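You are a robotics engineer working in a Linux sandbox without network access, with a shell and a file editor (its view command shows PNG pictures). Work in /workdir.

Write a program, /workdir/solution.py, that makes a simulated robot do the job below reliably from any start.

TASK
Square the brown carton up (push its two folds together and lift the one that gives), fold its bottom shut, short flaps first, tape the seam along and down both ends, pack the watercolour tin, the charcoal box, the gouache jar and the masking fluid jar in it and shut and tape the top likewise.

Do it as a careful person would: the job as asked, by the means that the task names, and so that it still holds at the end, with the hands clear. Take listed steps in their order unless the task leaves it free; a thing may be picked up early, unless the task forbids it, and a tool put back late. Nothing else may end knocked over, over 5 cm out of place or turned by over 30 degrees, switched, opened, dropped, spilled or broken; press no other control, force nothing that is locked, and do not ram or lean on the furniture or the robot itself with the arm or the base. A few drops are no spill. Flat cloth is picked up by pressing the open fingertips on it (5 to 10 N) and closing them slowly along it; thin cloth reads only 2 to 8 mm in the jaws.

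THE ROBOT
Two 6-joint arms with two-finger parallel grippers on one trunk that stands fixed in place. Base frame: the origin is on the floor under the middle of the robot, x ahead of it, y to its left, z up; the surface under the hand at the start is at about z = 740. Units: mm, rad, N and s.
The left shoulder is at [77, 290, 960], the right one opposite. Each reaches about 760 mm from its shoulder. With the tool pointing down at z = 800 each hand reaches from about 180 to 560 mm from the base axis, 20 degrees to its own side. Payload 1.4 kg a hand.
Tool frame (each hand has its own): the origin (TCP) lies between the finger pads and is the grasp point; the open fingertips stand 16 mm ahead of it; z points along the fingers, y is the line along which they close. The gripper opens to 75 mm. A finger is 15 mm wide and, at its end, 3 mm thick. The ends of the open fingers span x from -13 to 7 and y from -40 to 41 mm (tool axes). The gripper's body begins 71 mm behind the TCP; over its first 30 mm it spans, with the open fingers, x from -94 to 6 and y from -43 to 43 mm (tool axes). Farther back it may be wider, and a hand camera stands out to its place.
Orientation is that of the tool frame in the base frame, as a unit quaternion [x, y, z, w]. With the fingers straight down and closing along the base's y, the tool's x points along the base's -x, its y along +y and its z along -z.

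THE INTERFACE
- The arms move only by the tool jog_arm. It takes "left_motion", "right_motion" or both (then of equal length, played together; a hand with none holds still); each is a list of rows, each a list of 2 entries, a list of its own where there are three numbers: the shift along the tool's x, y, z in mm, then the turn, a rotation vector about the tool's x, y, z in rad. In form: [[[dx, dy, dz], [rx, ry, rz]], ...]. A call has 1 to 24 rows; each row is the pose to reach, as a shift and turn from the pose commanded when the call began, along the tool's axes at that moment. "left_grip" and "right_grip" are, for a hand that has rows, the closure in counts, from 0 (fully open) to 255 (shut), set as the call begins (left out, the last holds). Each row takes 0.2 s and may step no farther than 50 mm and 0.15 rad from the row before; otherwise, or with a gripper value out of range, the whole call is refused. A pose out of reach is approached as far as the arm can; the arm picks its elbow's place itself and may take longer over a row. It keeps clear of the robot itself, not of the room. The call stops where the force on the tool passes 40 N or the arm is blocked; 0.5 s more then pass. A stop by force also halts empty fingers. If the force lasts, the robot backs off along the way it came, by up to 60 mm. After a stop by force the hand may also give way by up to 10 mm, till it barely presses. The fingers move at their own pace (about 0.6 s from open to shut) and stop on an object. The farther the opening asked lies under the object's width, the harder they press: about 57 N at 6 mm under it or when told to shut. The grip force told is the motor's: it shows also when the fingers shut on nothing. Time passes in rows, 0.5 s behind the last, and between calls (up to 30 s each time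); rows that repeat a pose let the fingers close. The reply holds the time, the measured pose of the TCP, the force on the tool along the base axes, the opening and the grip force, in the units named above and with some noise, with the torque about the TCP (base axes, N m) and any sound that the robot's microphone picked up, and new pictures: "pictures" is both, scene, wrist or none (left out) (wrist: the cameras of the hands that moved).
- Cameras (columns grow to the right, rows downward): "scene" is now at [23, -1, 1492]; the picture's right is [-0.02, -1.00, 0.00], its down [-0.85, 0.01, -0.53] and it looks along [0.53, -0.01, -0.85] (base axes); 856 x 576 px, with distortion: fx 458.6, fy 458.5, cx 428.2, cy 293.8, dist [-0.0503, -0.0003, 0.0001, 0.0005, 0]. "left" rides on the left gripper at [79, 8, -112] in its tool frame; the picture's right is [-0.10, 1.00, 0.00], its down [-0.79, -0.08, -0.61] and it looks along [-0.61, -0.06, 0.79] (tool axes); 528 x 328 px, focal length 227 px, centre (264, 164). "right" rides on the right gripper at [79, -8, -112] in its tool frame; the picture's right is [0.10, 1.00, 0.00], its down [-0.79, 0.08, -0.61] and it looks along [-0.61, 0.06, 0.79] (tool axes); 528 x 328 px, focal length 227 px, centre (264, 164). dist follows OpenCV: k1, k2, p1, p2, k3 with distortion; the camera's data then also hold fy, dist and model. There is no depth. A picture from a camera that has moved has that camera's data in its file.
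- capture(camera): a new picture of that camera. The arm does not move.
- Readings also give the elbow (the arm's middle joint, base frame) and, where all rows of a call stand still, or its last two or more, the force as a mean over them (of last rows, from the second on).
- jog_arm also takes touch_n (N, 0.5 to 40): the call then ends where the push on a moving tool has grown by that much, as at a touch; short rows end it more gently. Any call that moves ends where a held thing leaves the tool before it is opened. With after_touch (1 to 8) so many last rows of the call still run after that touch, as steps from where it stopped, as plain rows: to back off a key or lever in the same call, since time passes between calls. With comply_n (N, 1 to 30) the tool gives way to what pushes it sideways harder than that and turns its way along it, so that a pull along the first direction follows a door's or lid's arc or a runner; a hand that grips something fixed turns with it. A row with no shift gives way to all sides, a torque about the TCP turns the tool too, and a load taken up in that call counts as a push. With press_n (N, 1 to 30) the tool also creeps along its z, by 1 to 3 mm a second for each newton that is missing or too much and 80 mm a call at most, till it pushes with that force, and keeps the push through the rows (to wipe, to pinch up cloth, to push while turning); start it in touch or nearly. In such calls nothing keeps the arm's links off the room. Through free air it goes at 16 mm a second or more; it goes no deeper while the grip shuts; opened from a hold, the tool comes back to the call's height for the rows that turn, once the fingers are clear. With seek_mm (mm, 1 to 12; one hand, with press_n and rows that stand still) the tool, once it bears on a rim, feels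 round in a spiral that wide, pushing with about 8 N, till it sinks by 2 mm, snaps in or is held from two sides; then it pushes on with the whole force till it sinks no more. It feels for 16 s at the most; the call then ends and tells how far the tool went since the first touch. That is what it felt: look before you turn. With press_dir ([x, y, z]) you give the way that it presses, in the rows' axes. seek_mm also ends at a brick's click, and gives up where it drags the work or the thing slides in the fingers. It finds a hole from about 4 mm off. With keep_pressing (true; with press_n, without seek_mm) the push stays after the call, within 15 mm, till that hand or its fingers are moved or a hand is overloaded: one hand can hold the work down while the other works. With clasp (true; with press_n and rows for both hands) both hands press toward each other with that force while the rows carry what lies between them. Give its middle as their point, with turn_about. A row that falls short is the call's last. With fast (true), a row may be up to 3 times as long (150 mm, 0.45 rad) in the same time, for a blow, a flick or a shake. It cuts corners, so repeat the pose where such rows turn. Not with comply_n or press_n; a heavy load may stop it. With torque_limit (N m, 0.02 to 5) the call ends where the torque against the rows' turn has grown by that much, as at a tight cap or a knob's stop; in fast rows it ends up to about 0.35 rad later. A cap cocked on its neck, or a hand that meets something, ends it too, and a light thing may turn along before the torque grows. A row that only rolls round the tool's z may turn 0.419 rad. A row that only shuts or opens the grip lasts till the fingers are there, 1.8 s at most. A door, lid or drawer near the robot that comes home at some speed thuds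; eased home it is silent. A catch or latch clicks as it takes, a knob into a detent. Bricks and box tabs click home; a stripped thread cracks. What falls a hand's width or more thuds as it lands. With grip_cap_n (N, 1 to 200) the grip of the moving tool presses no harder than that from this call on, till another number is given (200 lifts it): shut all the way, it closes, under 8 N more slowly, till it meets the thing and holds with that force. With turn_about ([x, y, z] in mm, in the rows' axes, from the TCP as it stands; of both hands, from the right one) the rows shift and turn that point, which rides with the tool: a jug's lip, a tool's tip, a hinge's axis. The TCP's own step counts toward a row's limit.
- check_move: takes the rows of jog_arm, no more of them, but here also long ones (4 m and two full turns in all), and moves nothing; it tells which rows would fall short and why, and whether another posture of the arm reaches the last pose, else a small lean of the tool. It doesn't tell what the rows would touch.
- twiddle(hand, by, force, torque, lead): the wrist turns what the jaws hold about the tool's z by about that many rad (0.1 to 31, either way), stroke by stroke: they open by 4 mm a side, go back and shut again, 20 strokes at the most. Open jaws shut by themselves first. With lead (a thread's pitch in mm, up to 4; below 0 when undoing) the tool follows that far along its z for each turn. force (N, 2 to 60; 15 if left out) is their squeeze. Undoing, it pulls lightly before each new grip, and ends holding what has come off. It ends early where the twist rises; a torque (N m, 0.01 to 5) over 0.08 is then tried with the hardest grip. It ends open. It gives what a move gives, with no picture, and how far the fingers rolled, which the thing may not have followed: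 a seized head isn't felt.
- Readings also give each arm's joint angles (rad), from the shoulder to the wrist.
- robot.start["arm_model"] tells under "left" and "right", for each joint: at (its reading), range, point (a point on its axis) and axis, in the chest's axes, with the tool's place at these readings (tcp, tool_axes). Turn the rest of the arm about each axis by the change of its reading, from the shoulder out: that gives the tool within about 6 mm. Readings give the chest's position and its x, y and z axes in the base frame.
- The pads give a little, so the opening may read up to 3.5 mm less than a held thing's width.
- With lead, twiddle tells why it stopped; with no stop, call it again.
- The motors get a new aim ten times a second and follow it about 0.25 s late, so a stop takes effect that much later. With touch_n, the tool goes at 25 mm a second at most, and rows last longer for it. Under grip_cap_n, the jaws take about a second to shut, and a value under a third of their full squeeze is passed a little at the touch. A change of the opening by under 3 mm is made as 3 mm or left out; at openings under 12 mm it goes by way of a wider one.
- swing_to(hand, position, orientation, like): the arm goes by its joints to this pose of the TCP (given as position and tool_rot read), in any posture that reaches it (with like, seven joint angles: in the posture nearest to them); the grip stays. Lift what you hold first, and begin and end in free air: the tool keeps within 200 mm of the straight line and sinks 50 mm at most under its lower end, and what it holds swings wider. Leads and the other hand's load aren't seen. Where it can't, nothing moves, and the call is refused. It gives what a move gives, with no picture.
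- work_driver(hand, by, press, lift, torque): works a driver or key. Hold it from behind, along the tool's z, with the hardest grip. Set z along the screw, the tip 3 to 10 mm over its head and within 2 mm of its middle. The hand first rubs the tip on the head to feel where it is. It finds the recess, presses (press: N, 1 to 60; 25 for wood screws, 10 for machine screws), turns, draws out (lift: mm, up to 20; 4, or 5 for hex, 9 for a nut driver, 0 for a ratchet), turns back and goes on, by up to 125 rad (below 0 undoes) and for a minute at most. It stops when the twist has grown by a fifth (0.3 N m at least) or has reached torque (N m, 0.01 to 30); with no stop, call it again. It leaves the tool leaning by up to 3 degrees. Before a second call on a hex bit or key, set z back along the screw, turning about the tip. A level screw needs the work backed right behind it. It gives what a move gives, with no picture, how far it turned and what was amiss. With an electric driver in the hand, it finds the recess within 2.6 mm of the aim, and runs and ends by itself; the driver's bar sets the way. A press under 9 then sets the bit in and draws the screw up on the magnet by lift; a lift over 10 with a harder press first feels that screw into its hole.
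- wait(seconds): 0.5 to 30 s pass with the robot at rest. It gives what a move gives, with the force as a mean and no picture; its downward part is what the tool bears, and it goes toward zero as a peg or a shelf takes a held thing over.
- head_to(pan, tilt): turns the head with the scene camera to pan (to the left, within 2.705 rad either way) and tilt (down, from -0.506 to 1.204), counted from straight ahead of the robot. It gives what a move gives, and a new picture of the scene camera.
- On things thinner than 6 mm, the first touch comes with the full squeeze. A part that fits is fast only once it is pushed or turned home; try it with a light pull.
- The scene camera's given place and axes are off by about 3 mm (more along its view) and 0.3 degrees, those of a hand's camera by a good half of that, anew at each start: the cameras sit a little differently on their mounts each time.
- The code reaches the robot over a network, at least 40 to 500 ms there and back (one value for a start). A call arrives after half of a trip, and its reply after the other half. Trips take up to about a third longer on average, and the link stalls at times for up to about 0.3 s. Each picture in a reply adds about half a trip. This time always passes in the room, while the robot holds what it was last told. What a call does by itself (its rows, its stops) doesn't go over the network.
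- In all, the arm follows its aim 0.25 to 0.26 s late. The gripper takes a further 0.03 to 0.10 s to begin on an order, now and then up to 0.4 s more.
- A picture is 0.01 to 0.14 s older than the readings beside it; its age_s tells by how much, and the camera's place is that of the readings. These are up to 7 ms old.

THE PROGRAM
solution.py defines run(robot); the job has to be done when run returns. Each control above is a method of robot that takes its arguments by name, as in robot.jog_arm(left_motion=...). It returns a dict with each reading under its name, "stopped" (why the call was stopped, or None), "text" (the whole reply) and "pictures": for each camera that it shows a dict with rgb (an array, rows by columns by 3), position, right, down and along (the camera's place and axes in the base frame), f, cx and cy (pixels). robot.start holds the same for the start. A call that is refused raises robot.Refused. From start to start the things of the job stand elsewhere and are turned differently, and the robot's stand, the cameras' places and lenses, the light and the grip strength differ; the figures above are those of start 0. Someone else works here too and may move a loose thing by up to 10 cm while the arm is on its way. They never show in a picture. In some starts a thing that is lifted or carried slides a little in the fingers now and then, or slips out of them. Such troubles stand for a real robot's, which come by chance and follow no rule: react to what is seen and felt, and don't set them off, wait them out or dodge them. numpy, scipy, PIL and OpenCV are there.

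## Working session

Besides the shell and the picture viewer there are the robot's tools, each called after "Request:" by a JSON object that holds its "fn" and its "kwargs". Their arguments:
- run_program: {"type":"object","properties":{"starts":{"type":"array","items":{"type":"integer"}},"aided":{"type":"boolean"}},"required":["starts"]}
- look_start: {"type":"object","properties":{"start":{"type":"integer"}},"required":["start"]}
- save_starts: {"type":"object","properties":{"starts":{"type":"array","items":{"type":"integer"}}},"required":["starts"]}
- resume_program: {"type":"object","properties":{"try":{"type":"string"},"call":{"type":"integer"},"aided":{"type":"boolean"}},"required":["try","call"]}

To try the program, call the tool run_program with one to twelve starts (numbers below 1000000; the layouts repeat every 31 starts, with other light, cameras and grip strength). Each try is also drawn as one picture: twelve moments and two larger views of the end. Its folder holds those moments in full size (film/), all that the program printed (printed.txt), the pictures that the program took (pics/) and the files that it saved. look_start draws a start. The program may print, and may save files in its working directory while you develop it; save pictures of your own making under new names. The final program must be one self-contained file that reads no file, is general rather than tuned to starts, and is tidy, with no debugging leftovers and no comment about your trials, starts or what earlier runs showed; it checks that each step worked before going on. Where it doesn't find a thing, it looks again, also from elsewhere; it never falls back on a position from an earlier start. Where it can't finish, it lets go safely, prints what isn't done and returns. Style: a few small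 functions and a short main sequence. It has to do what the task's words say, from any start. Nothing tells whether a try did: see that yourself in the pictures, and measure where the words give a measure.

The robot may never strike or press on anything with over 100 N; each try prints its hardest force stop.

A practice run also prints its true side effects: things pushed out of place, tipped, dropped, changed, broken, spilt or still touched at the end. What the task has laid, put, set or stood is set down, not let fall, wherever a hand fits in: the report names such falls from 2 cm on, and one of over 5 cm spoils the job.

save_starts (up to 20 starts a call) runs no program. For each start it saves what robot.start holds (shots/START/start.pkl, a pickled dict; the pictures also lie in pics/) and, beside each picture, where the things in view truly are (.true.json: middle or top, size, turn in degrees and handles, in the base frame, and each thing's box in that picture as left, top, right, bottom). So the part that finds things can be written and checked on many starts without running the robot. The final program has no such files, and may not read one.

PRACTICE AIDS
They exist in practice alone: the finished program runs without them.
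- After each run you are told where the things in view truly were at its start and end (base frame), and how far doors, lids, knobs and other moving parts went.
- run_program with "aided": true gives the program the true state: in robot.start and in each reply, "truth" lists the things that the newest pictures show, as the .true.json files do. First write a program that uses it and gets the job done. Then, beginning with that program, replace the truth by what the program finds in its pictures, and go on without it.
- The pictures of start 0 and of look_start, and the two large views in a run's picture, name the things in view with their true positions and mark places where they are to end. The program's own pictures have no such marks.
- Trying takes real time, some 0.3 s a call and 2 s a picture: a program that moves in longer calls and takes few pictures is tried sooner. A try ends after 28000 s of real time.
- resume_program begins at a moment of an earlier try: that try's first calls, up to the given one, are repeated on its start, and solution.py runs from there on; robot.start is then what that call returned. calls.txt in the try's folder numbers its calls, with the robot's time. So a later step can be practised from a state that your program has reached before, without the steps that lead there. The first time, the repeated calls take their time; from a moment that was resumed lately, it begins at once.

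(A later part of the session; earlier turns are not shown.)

```bash
cd /workdir; cat src/h_square.py src/i_turn.py src/j_flaps.py
```

```text
# ---------------------------------------------------------------- squaring the carton up

def flat_way(rig):
    """The frames that the flat carton passes as it is slid, and then turned, to where both hands reach its folds."""
    now = rig.carton.frame
    depth = max(121 * cos(a) + 172 * abs(sin(a)) for a in np.linspace(0, yaw_of(now), 7))
    middle = min(rig.work[0, 3], rig.back - depth - 20), np.clip(rig.gun_home[1, 3] + 370, -230, -85)
    slid, turned = spot(*middle, yaw_of(now)), spot(*middle)
    return [blend(A, B, s) for A, B in ((now, slid), (slid, turned)) for s in np.linspace(0, 1, 7)]


def work_zone(rig):
    """The room that the standing carton takes as it is turned, and the far corner that it will put out of reach."""
    corner = Box(np.eye(4), (690, 1000), (-400, 0), (0, 999))
    return [Box(rig.work @ Rz(yaw), (-75, 75), (-105, 105), (0, 240)) for yaw in (-15, 0, 20, 40, 60, 80)] + [corner]


def flat_zone(rig):
    """The room that the flat carton takes on its way, and the left hand at its fold."""
    way = flat_way(rig)
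    return [Box(F, (-121, 121), (-172, 172), (0, 15)) for F in way] + [Box(way[-1], (-10, 100), (0, 280), (0, 99))]


def place_flat(rig):
    """Clear the items away and slide the flat carton into place: with both hands, where the left one reaches it."""
    def choose():
        frames = [F for F in flat_way(rig) if abs(wrap(yaw_of(F) - rig.carton.state[2])) < 45]
        halfway = inv(blend(frames[0], frames[-1], 0.5))[:3, :3]
        poses = {arm: pressing(rig, arm, "carton", halfway @ (-10, 95 * arm.side, 11), frames) for arm in rig.arms}
        if any(T is None for T in poses.values()):
            frames = frames[:7]
            poses = {rig.right: pressing(rig, rig.right, "carton", (0, 0, 11), frames)}
        if poses[rig.right] is None:
            raise Trouble("no hand can slide the carton")
        return {arm: hover(frames[0] @ poses[arm]) if arm in poses else ASIDE for arm in rig.arms}, poses, frames

    for _ in range(6):
        clear(rig, work_zone(rig) + flat_zone(rig), 10)
        if near(rig.carton.frame, flat_way(rig)[-1], 15, 0.13):
            return
        drag(rig, "carton", *approach(rig, "carton", choose, 75)[1:])
        find(rig, "carton")
    raise Trouble("the flat carton can't be slid into place")


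def feel_table(rig, poses):
    """Touch the table with the shut fingertips, and correct the arms' heights by it."""
    rig.move(poses, step=12)
    rig.move({arm: up(T, 730 - at(T, TIP)[2]) for arm, T in poses.items()}, step=5, hold=2)
    for arm in poses:
        arm.base = up(arm.base, TABLE - at(arm.pose, patch((-13, 7), (-3, 3), 16))[:, 2].min())
        arm.goal = arm.frames(arm.want)[-1]


def open_up(rig):
    """Push the two folds together, lift the right one, and bend the walls past square so that they spring back to it.

    A fold gives only when pushed on its seam. With one finger on the table, each hand's upper finger is just that high."""
    carton, left, right = rig.carton, rig.left, rig.right
    edge = {left: (0, -3, 16), right: (0, 6.5, 16)}

    def finger(arm, y, z, tilt):
        return fingertip(carton.frame, (0, y, z), Rx(-arm.side * tilt) @ pointing(-UP, y=Y), edge[arm])

    def at_folds(gap, height=0):
        return {left: finger(left, 170.5 + gap, 3 + height, 30), right: finger(right, -170.5 - gap, 8.5 + height, 40)}

    def on_wall(angle, radius, gap):
        inward, height = arc(angle - 90, radius, gap)
        return finger(right, inward - 30, height + 3.6, 40)

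    def squeeze(angle, force, down):
        diagonal = carton.frame[:3, :3] @ unit([0, 200 + 140 * cos(angle), -140 * sin(angle)])
        return {left: -max(force - 6, 0.6 * force) * diagonal * (1, 1, 0) - down * UP,
                right: force * diagonal - 2 * UP * (angle == 0)}

    def shear(*stages):
        for angle, force, radius, gap, tilt in stages:
            rig.move({left: finger(left, 170.5, 6 * sin(tilt), tilt), right: on_wall(angle, radius, gap)},
                     squeeze(angle, force, 5 + force / 5), step=8)
            spy(rig, "square", angle)
        return np.linalg.norm(at(left.pose, edge[left]) - at(right.pose, edge[right]))

    approach(rig, "carton", lambda: [at_folds(15, 55)], {left: 0, right: 7})
    feel_table(rig, at_folds(15, 8))
    rig.move(at_folds(15, 8), step=12)
    rig.move(at_folds(9, 1), step=5, settle=1)
    rig.move(at_folds(0), squeeze(0, 3, 1), step=5)
    rig.move(at_folds(0), squeeze(0, 3, 10))
    rig.move(at_folds(0), squeeze(0, 24, 10))
    flat = shear((7, 28, 140, 0, 30))
    if shear((13, 24, 140, 0, 30), (20, 17, 140, 0, 30), (30, 12, 140, 0, 30), (42, 9, 140, 0, 30)) > flat - 3:
        shear((7, 10, 140, 0, 30))
        rig.relax(at_folds(15, 8), step=8)
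        raise Trouble("the folds don't give")
    shear((60, 6, 140, 0, 30), (80, 4, 138, 1, 36), (95, 2, 135, 2, 45), (110, 1.5, 130, 2, 52), (120, 1, 124, 2, 54))
    rig.relax({left: [finger(left, 205, 40, 54), finger(left, 280, 180, 50)]})
    rig.move({right: [on_wall(angle, 118, 2) for angle in (130, 140, 150)]}, step=10, hold=2)
    spy(rig, "square", 150)
    rig.relax({right: [finger(right, y, z, 40) for y, z in ((45, 112), (15, 147), (-20, 187))]}, step=15)
    carton.expect(carton.frame @ shift(y=72))


def square_up(rig):
    for _ in range(3):
        shape = judge(rig, *((angle, 0, 0, 0, 0, 0) for angle in (2, 85, 60, 40, 22)))
        if rig.carton.state[3] > 72:
            return
        if shape:
            break
        place_flat(rig)
        open_up(rig)
    raise Trouble("the carton isn't square")


# ---------------------------------------------------------------- moving the carton between both hands

def clasping(rig, frame, pitches, toes, gap=0):
    """Both hands with their fingers aslant on the end walls, on either side of a frame's origin."""
    poses = {}
    for arm, pitch, toe in zip(rig.arms, pitches, toes):
        along = heading(0, pitch)
        hand = pointing(sin(toe) * along - arm.side * cos(toe) * Y, x=np.cross(Y, along))
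        poses[arm] = fingertip(frame, (0, arm.side * (103 + gap), 0), hand, (-1, -9 * np.sign(hand[:3, 1] @ along), 14))
    return poses


def carry(rig, way, force):
    """Clasp the carton and move it. way() lists the frames between the fingertips, with the hands' pitches and toes."""
    def above(frame, pitches, toes):
        return clasping(rig, up(frame, 60), np.where(np.greater(pitches, 90), 60, pitches), np.add(toes, 10), 40)

    def squeeze(frame):
        return rig.both(lambda side: -side * force * frame[:3, 1])

    clear(rig, work_zone(rig), 0)
    approach(rig, "carton", lambda: [above(*way()[0])], 12)
    stages = way()
    rig.move(clasping(rig, *stages[0], 14), settle=1)
    rig.move(clasping(rig, *stages[0]), step=5, hold=0)
    rig.move(clasping(rig, *stages[0]), squeeze(stages[0][0]), hold=2)
    for stage in stages[1:]:
        rig.move(clasping(rig, *stage), squeeze(stage[0]), step=12, hold=0)
        spy(rig, "carry", 0)
        if np.linalg.norm(at(rig.left.pose, TIP) - at(rig.right.pose, TIP)) < 180:
            raise Trouble("the carton has slipped from between the hands")
    rig.relax(clasping(rig, *stages[-1], 25), step=12)
    rig.move(above(*stages[-1]))


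def tip_over(rig, turns):
    """Give the carton a quarter turn away from the robot, and set it down at the work place."""
    carton = rig.carton

    def way():
        corners = at(inv(carton.frame), np.vstack(carton.parts(carton.state)))
        pivot = corners[:, 2].max() - 37
        end = rig.work @ shift(pivot - carton.middle(carton.state))
        stages = [(0, 0)] + [(angle, 14 + angle / 6) for angle in range(0, 91, 15)] + [(90, -3)]
        return [(up(blend(carton.frame, end, angle / 90), lift - at(Ry(angle), corners - pivot * UP)[:, 2].min()),
                 [24 + angle * 74 / 90] * 2, (48, 48)) for angle, lift in stages]

    shapes = [(88, 0, 0, 0, 0, turns), (88, *[90 * (turns == 2)] * 4, turns - 1)]
    for _ in range(3):
        if judge(rig, *shapes) == 0:
            return
        carry(rig, way, 10)
        carton.expect(rig.work)
    raise Trouble("the carton can't be tipped over")


def swivel(rig, yaw):
    """Slide the standing carton to the work place, turned by this angle."""
    carton, goal = rig.carton, rig.work @ Rz(yaw)

    def stage(share, lift):
        frame = blend(carton.frame, goal, share)
        turned = np.clip(yaw_of(frame) / 55, 0, 1)
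        pitches = 45 + (40 if carton.state[8] == 3 else 15) * turned, 40 - 12 * turned
        return up(frame, carton.top[2, 3] - TABLE - 37 + lift), pitches, (50 + 8 * turned,) * 2

    for _ in range(3):
        if near(carton.frame, goal, 22, 0.14):
            return
        carry(rig, lambda: [stage(0, 0)] + [stage(s, 4) for s in np.linspace(0, 1, 6)[1:]] + [stage(1, -1)], 8)
        carton.expect(goal)
        find(rig, "carton")
    raise Trouble("the carton can't be turned")


def lead_by_flap(rig, goal):
    """Slide and turn the open carton with the right hand, by its near long flap."""
    carton, hand = rig.carton, rig.right

    def pinch(frame):
        inward, height = arc(carton.state[7], 54, 0)
        return frame @ shift(inward - 72, 0, carton.top[2, 3] - TABLE + height) @ lean(0, 25, x=-Y)

    for _ in range(3):
        if near(carton.frame, goal, 22, 0.14):
            return
        approach(rig, "carton", lambda: [{hand: up(pinch(carton.frame), 65), rig.left: ASIDE}], 50)
        rig.move({hand: pinch(carton.frame)}, step=15)
        rig.grip({hand: 0})
        if not 1 < hand.width < 8:
            raise Trouble("the fingers missed the flap")
        rig.move({hand: [pinch(blend(carton.frame, goal, s)) for s in np.linspace(0, 1, 8)]}, step=14, angle=0.07, settle=1)
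        rig.grip({hand: 50})
        rig.move({hand: up(pinch(goal), 65)})
        carton.expect(goal)
        find(rig, "carton")
    raise Trouble("the carton can't be slid into place")


# ---------------------------------------------------------------- the flaps

def arc(angle, radius, gap):
    """How far inward and upward of its hinge a point lies that keeps a gap behind a folded flap."""
    return radius * sin(angle) - gap * cos(angle), radius * cos(angle) + gap * sin(angle)


def at_short_flaps(rig, inward, height, tilt, roll=0):
    """Both hands at the short flaps. A roll of 90 turns the fingers' straight backs to the end walls."""
    return rig.both(lambda side: fingertip(rig.carton.top, (roll / 4 - 12, side * (101 - inward), height - 6),
                                           lean(15 - roll / 18, -side * tilt, x=heading(180 - side * roll, 0)), (-3, 0, 16)))


def on_short_flaps(rig, angle, force):
    return rig.both(lambda side: force * rig.carton.frame[:3, :3] @ (0, -side * cos(angle), -sin(angle)))


def check_flaps(rig, first, wanted, before):
    """Look whether a pair of flaps stands at the wanted angle, and neither as it did before."""
    shapes = np.tile(rig.carton.state[3:], (4, 1))
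    shapes[:, first - 3:first - 1] = list(itertools.product((wanted, before), repeat=2))
    if judge(rig, *shapes):
        raise Trouble("a flap doesn't stay as it was bent")


def open_short_flaps(rig):
    """Bend the short flaps outward, to make room for the hand."""
    approach(rig, "carton", lambda: [at_short_flaps(rig, 26, 110, 10)], 0)
    rig.move(at_short_flaps(rig, 24, 55, 10), settle=1)
    for angle, force in ((0, 1), (-25, 3), (-55, 4), (-85, 4), (-112, 4)):
        rig.move(at_short_flaps(rig, *arc(angle, 55, -4), 10), on_short_flaps(rig, angle, -force), step=12, hold=0)
    spy(rig, "open", 0)
    rig.relax(at_short_flaps(rig, *arc(-60, 55, -4), 10), step=15, hold=0)
    rig.move(at_short_flaps(rig, -15, 105, 10))
    check_flaps(rig, 4, -57, 0)


def fold_short_flaps(rig):
    """Fold both short flaps in, and so far down that they spring back to level."""
    def at_angle(angle, gap=0):
        tilt = np.interp(angle, (-60, 0, 100, 120, 140, 165), (55, 36, 36, 32, 26, 16))
        roll = np.interp(angle, (10, 90), (0, 90))
        gap += 2 + 3 * cos(roll) + 10 * sin(roll) * abs(cos(angle + tilt))
        return *arc(angle, 56, gap), tilt, roll

    start = min(rig.carton.state[4:6].min(), 0)
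    outward, low, tilt, _ = at_angle(start, 19)
    approach(rig, "carton", lambda: [at_short_flaps(rig, outward - 22, low + 30, tilt)], 0)
    rig.move(at_short_flaps(rig, outward, low, tilt), settle=1)
    for angle in *np.linspace(start, 120, 7), 140, 155, 165:
        rig.move(at_short_flaps(rig, *at_angle(angle)), on_short_flaps(rig, angle, 3.5 * (angle > start)),
                 step=12, angle=0.14, hold=2 * (angle == 165))
    spy(rig, "shorts", 0)
    if max(apart(arm.pose, arm.goal)[0] for arm in rig.arms) > 16:
        raise Trouble("the short flaps don't go down")
    for angle, force in ((140, 2), (115, 1), (92, 0)):
        rig.move(at_short_flaps(rig, *at_angle(angle)), on_short_flaps(rig, angle, force), step=7, hold=0)
    rig.move(at_short_flaps(rig, 35, 90, 40, 90))
    spy(rig, "shorts", 1)
    check_flaps(rig, 4, 92, -57)


def fold_long_flaps(rig):
    """Fold both long flaps down at once; they spring half way back."""
    def at_flaps(inward, height, along=0):
        return rig.both(lambda side: fingertip(rig.carton.top, (side * (inward - 71), side * along, height - 2),
                                               lean(20, -side * 54, x=side * Y)))

    approach(rig, "carton", lambda: [at_flaps(-24, 98, 20)], 0)
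    rig.move(at_flaps(-22, 56, -9), settle=1)
    extra = rig.both(lambda side: np.zeros(3))
    for angle, force in ((0, 1), (8, 3.5), (18, 4.5), (30, 5), (42, 5), (55, 5), (68, 5), (80, 5), (90, 5.5), (92, 6)):
        push = {arm: extra[arm] + force * rig.carton.frame[:3, :3] @ (arm.side * cos(angle), 0, -sin(angle))
                for arm in rig.arms}
        rig.move(at_flaps(*arc(angle, 56, 6), np.interp(angle, (0, 50, 90), (-9, 0, 7))), push, step=12)
        spy(rig, "longs", angle)
        extra = {arm: extra[arm] + 0.15 * (arm.goal - arm.pose)[:3, 3] for arm in rig.arms}
        if max(apart(arm.pose, arm.goal)[0] for arm in rig.arms) > 28:
            raise Trouble("the long flaps jam")
    if max(abs(arm.pose[2, 3] - arm.goal[2, 3]) for arm in rig.arms) > 12:
        raise Trouble("the long flaps don't go down")
    rig.relax(at_flaps(42, 78, 18), step=12, hold=0)
    rig.move(at_flaps(25, 90, 110))
    check_flaps(rig, 6, 50, 0)


def fold_flaps(rig):
    shape = rig.carton.state[3:]
    if judge(rig, *(np.r_[shape[:3], far, close, shape[5]] for far, close in ((0, 0), (50, 50), (50, 0), (0, 50)))) == 0:
        fold_short_flaps(rig)
    fold_long_flaps(rig)
```

```bash
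cd /workdir; cat src/k_tape.py src/l_pack.py src/y_main.py src/z_dev.py; cat mk.sh x/all2.py
```

```text
# ---------------------------------------------------------------- taping

GUN_GRASP = shift(-48, -17.5, 25) @ Ry(-15) @ pointing(-UP, x=X)


def gun_parks(rig):
    """Places where the gun lies turned so that the right hand can take it for taping, clear of the carton."""
    boxes = rig.boxes(but=["tape gun"])[1:] + [Box(rig.work @ Rz(55), (-160, 0), (-235, -100), (0, 200))]
    balls, places = np.array(rig.gun.bulk), []
    for x, y, yaw in itertools.product(range(390, 471, 20), range(-510, -400, 20), (50, 60, 70)):
        place = spot(x, y, yaw)
        gap = min((box.distance(at(place, balls[:, :3])) - balls[:, 3]).min() for box in boxes)
        if gap > 0 and x > rig.front + 55 and room(rig, rig.right, place @ GUN_GRASP, "tape gun") > 5:
            places.append((abs(x - 430) / 80 + abs(yaw - 60) / 30 - min(gap, 35) / 20, place))
    return sorted(places, key=lambda place: place[0])


def take_gun(rig):
    """Take the gun for taping; if it doesn't lie right for that, turn it first."""
    hand = rig.right
    if room(rig, hand, rig.gun.frame @ GUN_GRASP, "tape gun") < 0:
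        origin = move_thing(rig, "tape gun", lambda: gun_parks(rig))
        rig.gun_home = origin if abs(yaw_of(origin) - yaw_of(rig.gun_home)) < 30 else rig.gun_home
    approach(rig, "tape gun", lambda: [{hand: hover(rig.gun.frame @ GUN_GRASP)}], 75)
    pick(rig, hand, "tape gun", GUN_GRASP, GUN_GRASP)
    spy(rig, "gun", 0)


def hold_shut(rig):
    """Press both long flaps down with the left hand's open fingers, at the end of the seam that is taped last."""
    def astride(height):
        return {rig.left: fingertip(rig.carton.top, (0, 70, height), pointing(heading(-90, 45), x=-UP), (7, 0, 16))}

    rig.carton.state[6:8] = 90 if rig.rips[rig.carton.state[8], "seam"] > 2 else 50
    approach(rig, "carton", lambda: [astride(95)], 75)
    rig.move(astride(70), settle=1)
    for height, force, width in ((45, 1, 75), (30, 5, 70), (15, 8, 60), (0, 12, 50)):
        rig.move(astride(height), {rig.left: -force * UP}, step=8, grips={rig.left: width})
    rig.carton.state[6:8] = 90
    if not sight(rig, "carton", [rig.look()], (8, 8, 4, 2), reach=0) or rig.left.pose[2, 3] > rig.left.goal[2, 3] + 12:
        raise Trouble("the flaps aren't held shut")


def hold_aside(rig):
    """Shift the left hand from the seam to the far flap, out of the gun's way."""
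    def on_flap(*point):
        return fingertip(rig.carton.top, point, pointing(heading(-150, 45), x=Y))

    rig.relax({rig.left: up(rig.left.goal, 25)})
    rig.move({rig.left: [on_flap(60, 70, 40), on_flap(52, 20, 15)]}, settle=1, grips={rig.left: 0})
    rig.move({rig.left: on_flap(52, 20, 0)}, step=6, hold=0)
    rig.move({rig.left: rig.left.goal}, {rig.left: -12 * UP})


def lay_tape(rig):
    """Roll the gun up one end wall, along the seam and down the other wall, and part the tape."""
    hand, top = rig.right, rig.carton.top
    hand.point = at(inv(hand.grasp), Gun.ROLLER)

    def pose(y, z, tilt):
        return top @ shift(0, y, z) @ Rx(tilt) @ pointing(-X, x=-UP) @ shift(*-Gun.ROLLER) @ hand.grasp

    def roll(y, z, tilt, along=0, down=0, **options):
        rig.move({hand: pose(y, z, tilt)}, {hand: top[:3, :3] @ (0, along, -down)}, step=6, angle=0.05, **options)
        check_hold(hand)
        spy(rig, "roll", (y, z, tilt, *at(inv(top) @ hand.pose, hand.point)))
        return at(inv(top) @ hand.pose, hand.point)

    def first_end(extra):
        rig.move({hand: pose(-135, -45, 10)}, {hand: np.zeros(3)}, settle=1)
        roll(-114, -45, 10, 1)
        roll(-114, -45, 10, 5 + extra, hold=3)
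        roll(-114, -16, 10, 4 + extra)

    def seam(extra):
        if extra:
            rig.relax({hand: [pose(90, 30, -56), pose(-15, 30, -10), pose(-104, 30, 5)]})
        roll(-104, 13, 5)
        roll(-101, 12, 5, 0, 4 + extra)
        roll(-15, 12, -10, 0.5, 4 + extra)
        if not extra:
            hold_aside(rig)
        roll(50, 12, -30, 0.5, 4 + extra)
        roll(90, 12, -56, 0.5, 3.5 + extra)

    def last_end(extra):
        roll(114, -5, -56, -5 - extra, hold=2)
        for z in (-16, -27, -38, -48):
            roll(114, z, -56, -5 - extra)
        roll(114, -8, -56, -3)

    def cover(stretch, rips):
        """Roll over a stretch, harder each time, till all its tape has been heard coming off the roll."""
        key = rig.carton.state[8], stretch.__name__
        for extra in (0, 1.5, 3):
            rig.heard.clear()
            try:
                stretch(extra)
            finally:
                rig.rips[key] += rig.heard.count("rip")
            if rig.rips[key] >= rips - (extra > 0) * (rips > 1):
                return
            if rig.rips[key] < rips - 6:
                break
        raise Trouble("the tape doesn't stick")

    rig.travel({hand: pose(-175, 0, 10)})
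    cover(first_end, 2)
    for z in range(-8, 25, 4):
        if roll(-114, z, 10, 1.2)[1] > -109:
            break
    cover(seam, 10)
    for y in range(94, 135, 4):
        if roll(y, 12, -56, 0.5, 1.5)[2] < 8:
            break
    roll(y, -1, -56)
    roll(114, -5, -56, -1)
    cover(last_end, 1)
    roll(135, -20, -56)
    rig.move({hand: [pose(140, 50, -25), pose(-100, 80, 0)]})
    spy(rig, "parted", 0)


def tape_seam(rig):
    swivel(rig, 55)
    take_gun(rig)
    hold_shut(rig)
    lay_tape(rig)
    rig.relax({rig.left: up(rig.left.goal, 60)})
    put(rig, rig.right, rig.gun.frame)
    rig.right.point = TIP
    check_flaps(rig, 6, 90, 50)


def return_gun(rig):
    move_thing(rig, "tape gun", lambda: [(0, rig.gun_home)])
    rig.stand_aside()
    if not near(find(rig, "tape gun").frame, rig.gun_home, 25, 0.3):
        raise Trouble("the tape gun isn't back in its place")


# ---------------------------------------------------------------- packing

# Each item's place across the carton, its height, where along it the fingers hold it, and the hand's tilt.
# The jars stand on the flat things, since the short flaps sweep the carton's ends.
SLOTS = {"watercolour tin": (31, 8, -10, 16), "charcoal box": (-34, 8, -10, 16),
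         "gouache jar": (31, 30, 0, 12), "masking fluid jar": (-33, 34, 0, 12)}


def packing_place(rig):
    """Where the carton's length points to the right shoulder, which lets the upright hand fit in."""
    x, y = max(410, rig.front + 105), -185
    return spot(x, y, np.degrees(np.arctan2(y + 300, x - 60)) - 90)


def upright_grasp(rig, name, frame):
    """How the right hand can take an item for packing if it lies at this frame: the room it has, and its pose."""
    item = rig.things[name]
    held = shift(SLOTS[name][2], 0, max(20, item.height - 4)) @ pointing(-UP, x=-X)
    poses = [Rz(azimuth) @ held for azimuth in range(0, 360, item.period or 30)]
    gaps = [room(rig, rig.right, frame @ T, name) for T in poses]
    best = int(np.argmax([min(gap, 15) + 5 * min(rig.right.slack(frame @ T), 0.5) for gap, T in zip(gaps, poses)]))
    return gaps[best], poses[best], held


def handover_places(rig, name):
    near = [entry for entry in free_places(rig, name) if np.hypot(*(entry[1][:2, 3] - (60, -300))) < 475]
    return list(itertools.islice((entry for entry in near[:500] if upright_grasp(rig, name, entry[1])[0] > 12), 60))


def pack(rig, name):
    """Bring an item within the right hand's reach, and set it down in its place in the carton."""
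    item, hand, (across, level, _, tilt) = rig.things[name], rig.right, SLOTS[name]

    def choose():
        if upright_grasp(rig, name, item.frame)[0] < 2:
            move_thing(rig, name, lambda: handover_places(rig, name))
        _, shut, held = upright_grasp(rig, name, item.frame)
        return {hand: hover(item.frame @ shut), rig.left: ASIDE}, shut, held

    def over_slot(rise):
        lifted = shift(across, 0, level + item.width / 2 * sin(tilt))
        return rig.carton.frame @ lifted @ Ry(-tilt * np.sign(across)) @ shift(z=rise) @ Rz(90) @ hand.grasp

    def over_flap():
        return shift(*rig.carton.frame[:3, :3] @ (0, -50, 83 - level)) @ over_slot(100)

    pick(rig, hand, name, *approach(rig, name, choose, 75)[1:])
    approach(rig, "carton", lambda: [{hand: over_flap()}])
    rig.move({hand: over_slot(108 - level)}, settle=1)
    check_hold(hand)
    spy(rig, "mouth", 0)
    rig.move({hand: over_slot(0)}, step=12, hold=2)
    spy(rig, "slot", 0)
    hand.held = None
    rig.grip({hand: item.width + 9})
    rig.move({hand: [over_slot(108 - level), over_flap()]}, step=18)
    item.expect(rig.carton.frame @ shift(across) @ Rz(90))
    item.level = level
    rig.known.add(name)
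    seen = sight(rig, name, [rig.look(hand), rig.look()], reach=0)
    rig.known.discard(name)
    spy(rig, "packed", seen)


# ---------------------------------------------------------------- the job

def let_go(rig):
    """Lift the hands clear, put back what they hold, and take them out of the way."""
    for arm in rig.arms:
        arm.anchor()
        arm.point = TIP
        arm.held = arm.held if arm.held and holds(arm) else None
        if not arm.held and 1 < arm.width < 60:
            rig.grip({arm: arm.width + 10})
    for arm in rig.arms:
        rises = [up(arm.goal @ shift(z=-back), max(30, 935 - arm.goal[2, 3]) * share)
                 for share in (1, 0.6, 0.3) for back in (0, 30)]
        rig.move({arm: next((T for T in rises if arm.slack(T) > 0), arm.goal)}, step=15)
    for arm in rig.arms:
        if arm.held:
            rig.travel({rig.other(arm): ASIDE})
            put(rig, arm, arm.held.frame)
    rig.stand_aside()


def attempt(rig, step, *arguments):
    """Do a step; after a trouble, let go, look at everything anew and try again."""
    for tries_left in (3, 2, 1, 0):
        try:
            if tries_left < 3:
                let_go(rig)
            if rig.work is not None:
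                refresh(rig)
            return step(rig, *arguments)
        except Trouble as trouble:
            print(f"{step.__name__}: {trouble}")
            if not tries_left:
                raise


def get_ready(rig):
    calibrate(rig, survey(rig))


def steps(rig):
    close = [(fold_flaps,), (tape_seam,)]
    yield from [(get_ready,), (square_up,), (tip_over, 1), *close, (swivel, 0), (tip_over, 2), (tip_over, 3)]
    yield from [(open_short_flaps,), (lead_by_flap, packing_place(rig)), *((pack, name) for name in ITEMS)]
    yield from [(lead_by_flap, rig.work), *close, (return_gun,)]

# ======================================================================= DEV LAYER (not in the final program)
import pickle, os, base64, time, traceback
np.set_printoptions(precision=1, suppress=True, linewidth=220)
TRUTH = {}
DEV = dict(n=0, log=[], snaps={}, pics=0, arms=[], text=[])
_print = print


def print(*a, end='\n'):
    DEV['text'].append(' '.join(map(str, a)))
    if globals().get('DRY'): _print(*a)



class Spy:
    def __init__(s, robot):
        s.robot, s.start = robot, robot.start
        s.Refused = getattr(robot, 'Refused', RuntimeError)
        s.note(robot.start)

    def note(s, r):
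        DEV['last'] = r
        for t in r.get('truth', []):
            TRUTH[t['name'].replace('brown carton ', '')] = t

    def __getattr__(s, name):
        def call(**kw):
            r = getattr(s.robot, name)(**kw)
            DEV['n'] += 1
            s.note(r)
            small = {k: v for k, v in kw.items() if 'motion' not in k}
            DEV['log'].append((DEV['n'], name, small, {k: v for k, v in r.items() if k not in ('pictures', 'text')}))
            if name == 'jog_arm' and 'rig' in DEV:
                DEV['arms'].append((DEV['n'], [(a.name, a.want, a.sense, a.bias, a.push, bool(a.held), a.goal, a.offset, a.base) for a in DEV['rig'].arms if a.name + '_motion' in kw]))
            return r
        return call


def snap(rig, tag):
    robot, rig.robot = rig.robot, None
    DEV['snaps'][tag] = (DEV['n'], None if globals().get('DRY') else Pick((rig, TRUTH)))
    rig.robot = robot
    print('SNAP', tag, DEV['n'], 't=%.0f' % next((l[3]['clock'] for l in DEV['log'][::-1] if 'clock' in l[3]), 0))


def show(rig, tag=''):
    o = f"{tag} #{DEV['n']}"
    I = lambda v: ','.join('%d' % round(x) for x in v)
    r = next((l[3] for l in DEV['log'][::-1] if 'clock' in l[3]), None)
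    for a in rig.arms:
        T, G = a.pose, a.goal
        o += f" | {a.name[0]} p {I(T[:3,3])} off {I(T[:3,3]-G[:3,3])} deg {I(np.degrees(turn_of(T@inv(G))))} F {I(r[a.name+'_contact_force']) if r else ''} w {a.width:.0f}"
    print(o)


def dev_run(robot, main):
    spy = Spy(robot)
    if STATE:
        DEV['n'], blob = STATE[0], base64.b64decode(STATE[1])
        rig, old = Unpick(blob)
        TRUTH.update({**old, **TRUTH})
        rig.robot = spy
    else:
        rig = Rig(spy)
    DEV['rig'] = rig
    try:
        main(rig)
    except Exception as e:
        print('ERR', repr(e), [f'{f.name}:{f.lineno}' for f in traceback.extract_tb(e.__traceback__)[1:]])
    finally:
        rig.look()
        pickle.dump({k: v for k, v in DEV.items() if k not in ('last', 'rig')}, open('dev.pkl', 'wb'))
        open('log.txt', 'w').write('\n'.join(DEV['text']) + '\n')
        _print(DEV['text'][-1][:200], 'cpu %.0f' % time.process_time())
        robot.head_to(pan=2.5, tilt=-0.5)


class _P(pickle.Pickler):
    def persistent_id(s, o):
        return o.__name__ if isinstance(o, type) and globals().get(o.__name__) is o and o.__module__ == Rig.__module__ else None


class _U(pickle.Unpickler):
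    def persistent_load(s, name):
        return globals()[name]


def Pick(o):
    import io
    f = io.BytesIO(); _P(f).dump(o); return f.getvalue()


def Unpick(b):
    import io
    return _U(io.BytesIO(b)).load()




def true_states():
    T, o = TRUTH, {}
    if 'inside' in T:
        t = T['inside']; m = np.array([*t['top'][:2], 0.]) + 45 * heading(t['yaw'] + 90, 0) + 70 * heading(t['yaw'], 0)
        o['carton'] = [m[0], m[1], wrap(t['yaw'] + 90)]
    for k, n, d in (('tape gun', 'red tape gun', 0),) + tuple((n, n, 90) for n in ITEMS):
        if n in T: o[k] = [*T[n]['centre'][:2], T[n]['yaw'] + d]
    return o


def errors(rig, tag='', names=None):
    t = true_states()
    print(tag, 'ERRS', ' '.join('%s %s' % (k[:4], ','.join('%.0f' % v for v in [*(rig.things[k].state[:2] - t[k][:2]), wrap(rig.things[k].state[2] - t[k][2], rig.things[k].period or 1e-3)])) for k in t if not names or k in names))


def flaps(tag=''):
    T = TRUTH
    print(tag, '#%d' % DEV['n'], ' '.join(''.join(w[0] if w != 'bottom' else '_' for w in k.split()) + ':%d' % t['now'] for k, t in sorted(T.items()) if 'now' in t and abs(t['now']) > 3 and k not in ('back wall', 'right wall')), T.get('inside', {}).get('top'), T.get('inside', {}).get('yaw'), 'tilt', T.get('brown carton', {}).get('tilt'))


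def spy(rig, tag, value):
    if globals().get('DRY'): return
    if tag == 'judge': return print('   judge %.2f' % value[0], ','.join('%d' % round(v) for v in value[1:]))
    if tag == 'roll':
        heard = DEV['last'].get('heard')
        return print('  roll #%d' % DEV['n'], ','.join('%d' % round(v) for v in value[:3]), '->', ','.join('%d' % round(v) for v in value[3:]), heard or '')
    if tag in SPY:
        rig.look(rig.right) if tag in ('gun', 'mouth', 'slot') else rig.look()
    if tag in SPY + ('square', 'longs'): flaps(f'  {tag} {value}')
    show(rig, f'  {tag} {value}')
    if tag == 'parted': print('  heard', rig.heard)


SPY = 'gun', 'slot', 'shorts', 'parted'


def carton_error(rig):
    c, t = rig.carton, TRUTH.get('inside')
    print('  carton', c.state)
    flaps('  true')


def job(rig, last=99, retry=True):
    first = int(STATE[2]) if STATE else 0
    for i, (step, *arguments) in enumerate(steps(rig)):
        if first <= i <= last:
            snap(rig, str(i))
            print('STEP', i, step.__name__, *[a for a in arguments if np.ndim(a) == 0])
            attempt(rig, step, *arguments) if retry else step(rig, *arguments)
            carton_error(rig)
    snap(rig, str(last + 1))
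    print('DONE')
#!/bin/bash
# mk.sh exp.py [run tag]: dev build of solution.py
cd /workdir; cat src/[a-y]_*.py src/z_dev.py "$1" > solution.py
if [ -n "$2" ]; then python3 -c "
import pickle,base64,glob
d=(glob.glob('runs/$2')+glob.glob('runs/$2_*'))[0]; n,b=pickle.load(open(d+'/dev.pkl','rb'))['snaps']['$3']; print('resume',d[5:],n)
open('solution.py','a').write('STATE = %r\n'%((n,base64.b64encode(b).decode(),'$3'),))"; else echo "STATE = None" >> solution.py; fi
echo "run = lambda robot: dev_run(robot, experiment)" >> solution.py
python3 -c "import ast;ast.parse(open('solution.py').read())"
def probe(rig):
    rig.stand_aside()
    top = up(rig.work @ Rz(55), 106)
    gun = lambda y, z, tilt: top @ shift(0, y, z) @ Rx(tilt) @ pointing(-X, x=-UP) @ shift(*-Gun.ROLLER) @ GUN_GRASP
    for tag, arm, T in (('clasp', rig.left, clasping(rig, up(top, -38), (85, 28), (58, 58), 25)[rig.left]),
                        ('claspB', rig.left, clasping(rig, up(top, 30), (60, 28), (58, 58), 25)[rig.left]),
                        ('wall', rig.right, gun(114, -55, -56)), ('off', rig.right, gun(135, -28, -56))):
        out = []
        for d in (X, UP):
            try: way = plan(arm, arm.solve(up(T, 40)), rig.fixed, None)
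            except Trouble: out.append('noway'); continue
            qs = list(way[np.linspace(0, len(way) - 1, 10).round().astype(int)][1:]) + [arm.solve(shift(*(-d * k * 8)) @ T) for k in range(7)]
            steps = [inv(arm.command) @ links(arm.side, q)[-1] for q in qs]
            try: t = rig.robot.check_move(**{arm.name + '_motion': [[D[:3, 3].tolist(), turn_of(D).tolist()] for D in steps]})['text']
            except Exception as e: t = repr(e)
            out.append('ok' if 'every row' in t else t[t.find('(row'):][:52])
        print('  probe', tag, out)


def experiment(rig):
    global STATE
    job(rig, 0)
    probe(rig)
    STATE = (0, 0, '1')
    job(rig, 99)
```

```bash
cd /workdir; for n in 0 3 8 11 12 19 22 27; do echo "== $n"; grep -E '^(SNAP|ERR|DONE|[a-z_]+: )' runs/074_start$n/log.txt | awk '/^SNAP/{printf "%s@%s,%s ", $2,$3,$4; next}{print ""; print substr($0,1,170)}'; echo; done
```

```text
== 0
0@0,t=0 1@26,t=53 
DONE
1@36,t=62 2@143,t=220 3@165,t=251 4@214,t=318 5@316,t=482 6@335,t=506 7@358,t=540 8@380,t=570 9@396,t=591 10@408,t=612 11@447,t=668 12@482,t=718 
pack: the left hand can't reach [389. 365. 910.]
13@534,t=811 14@570,t=867 15@581,t=882 
fold_flaps: a flap doesn't stay as it was bent

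fold_flaps: the short flaps don't go down
16@686,t=1029 17@797,t=1215 100@814,t=1240 
DONE

== 3
0@0,t=0 1@23,t=45 
DONE
1@33,t=57 2@108,t=190 3@131,t=224 4@180,t=299 5@290,t=507 
swivel: the left hand can't reach [271. -55. 945.]

swivel: the left hand can't reach [271. -55. 945.]

swivel: the left hand can't reach [271. -55. 945.]

swivel: the left hand can't reach [271. -55. 945.]

ERR Trouble("the left hand can't reach [271. -55. 945.]") ['experiment:1881', 'job:1853', 'attempt:1689', 'swivel:1332', 'carry:1284', 'approach:845', 'travel:428']

== 8
0@0,t=0 1@23,t=48 
DONE
1@33,t=62 
move_thing: a move ended early: stopped in row 6 (left hand): the held thing left the tool; the commanded pose is now the measured one
2@148,t=288 3@170,t=326 4@219,t=411 5@327,t=635 6@346,t=664 7@369,t=706 8@391,t=744 9@408,t=772 10@420,t=796 
pack: the left hand can't reach [679. 111. 768.]

pack: the left hand can't reach [680. 111. 768.]

pack: the left hand can't reach [680. 112. 783.]

pack: the left hand can't reach [679. 112. 776.]

ERR Trouble("the left hand can't reach [679. 112. 776.]") ['experiment:1881', 'job:1853', 'attempt:1689', 'pack:1642', 'approach:842', 'choose:1631', 'move_thing:1085', '

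== 11
0@0,t=0 1@24,t=50 
DONE
1@34,t=62 2@103,t=171 3@125,t=202 4@174,t=274 
tape_seam: a move ended early: stopped in row 3 (left hand): the arm was blocked (hand on something outside); the commanded pose is now the measured one

tape_seam: a move ended early: stopped in row 2 (left hand): the arm was blocked (hand on something outside); the commanded pose is now the measured one
5@299,t=483 
swivel: a move ended early: stopped in row 3 (left hand): the arm was blocked (hand on something outside); the commanded pose is now the measured one

swivel: a move ended early: stopped in row 3 (left hand): the arm was blocked (hand on something outside); the commanded pose is now the measured one

swivel: a move ended early: stopped in row 2 (left hand): the arm was blocked (hand on something outside); the commanded pose is now the measured one
6@377,t=603 7@400,t=638 8@423,t=670 9@439,t=693 10@451,t=714 
pack: a move ended early: stopped in row 1 (left hand): the force on the tool passed its limit at 40 N (the readings are from after the stop); the commanded pose is now t

pack: no free way for the right hand
11@528,t=857 12@563,t=912 13@600,t=972 
pack: a move ended early: stopped in row 2 (left hand): the arm was blocked; the commanded pose is now the measured one

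pack: the left hand can't reach [563. 182. 834.]
14@657,t=1062 15@668,t=1079 
fold_flaps: the short flaps don't go down
16@742,t=1194 
tape_seam: a move ended early: stopped in row 3 (left hand): the arm was blocked (hand on something outside); the commanded pose is now the measured one

tape_seam: a move ended early: stopped in row 2 (left hand): the arm was blocked (hand on something outside); the commanded pose is now the measured one

tape_seam: a move ended early: stopped in row 2 (left hand): the arm was blocked (hand on something outside); the commanded pose is now the measured one

tape_seam: a move ended early: stopped in row 2 (left hand): the arm was blocked (hand on something outside); the commanded pose is now the measured one

ERR Trouble('a move ended early: stopped in row 2 (left hand): the arm was blocked (hand on something outside); the commanded pose is now the measured one') ['experiment:

== 12
0@0,t=0 1@24,t=49 
DONE
1@35,t=64 2@105,t=175 3@127,t=207 
fold_flaps: the long flaps don't go down

fold_flaps: the carton can't be found

fold_flaps: the carton can't be found

fold_flaps: the carton can't be found

ERR Trouble("the carton can't be found") ['experiment:1881', 'job:1853', 'attempt:1689', 'fold_flaps:1450', 'judge:818', 'find:834']

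== 19
0@0,t=0 1@24,t=47 
DONE
1@34,t=58 2@119,t=202 3@141,t=236 4@190,t=315 
tape_seam: the tape doesn't stick

tape_seam: the left hand can't reach [ 380.  -45. 1025.]

tape_seam: the left hand can't reach [ 322. -100.  945.]

tape_seam: the left hand can't reach [ 322. -100.  945.]

ERR Trouble("the left hand can't reach [ 322. -100.  945.]") ['experiment:1881', 'job:1853', 'attempt:1689', 'tape_seam:1579', 'swivel:1332', 'carry:1284', 'approach:845'

== 22
0@0,t=0 1@22,t=42 
DONE
1@32,t=53 2@152,t=252 3@175,t=287 4@225,t=367 
tape_seam: the tape doesn't stick

tape_seam: the carton can't be found

tape_seam: the right hand can't reach [ 611. -155.  941.]

tape_seam: the right hand can't reach [ 611. -155.  941.]

ERR Trouble("the right hand can't reach [ 611. -155.  941.]") ['experiment:1881', 'job:1853', 'attempt:1689', 'tape_seam:1579', 'swivel:1332', 'carry:1284', 'approach:845

== 27
0@0,t=0 1@23,t=45 
DONE
1@34,t=61 2@74,t=126 3@96,t=158 4@145,t=231 
tape_seam: the tape doesn't stick

tape_seam: the carton can't be found

tape_seam: the left hand can't reach [241.   6. 945.]

tape_seam: the left hand can't reach [241.   6. 945.]

ERR Trouble("the left hand can't reach [241.   6. 945.]") ['experiment:1881', 'job:1853', 'attempt:1689', 'tape_seam:1579', 'swivel:1332', 'carry:1284', 'approach:845', '
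```

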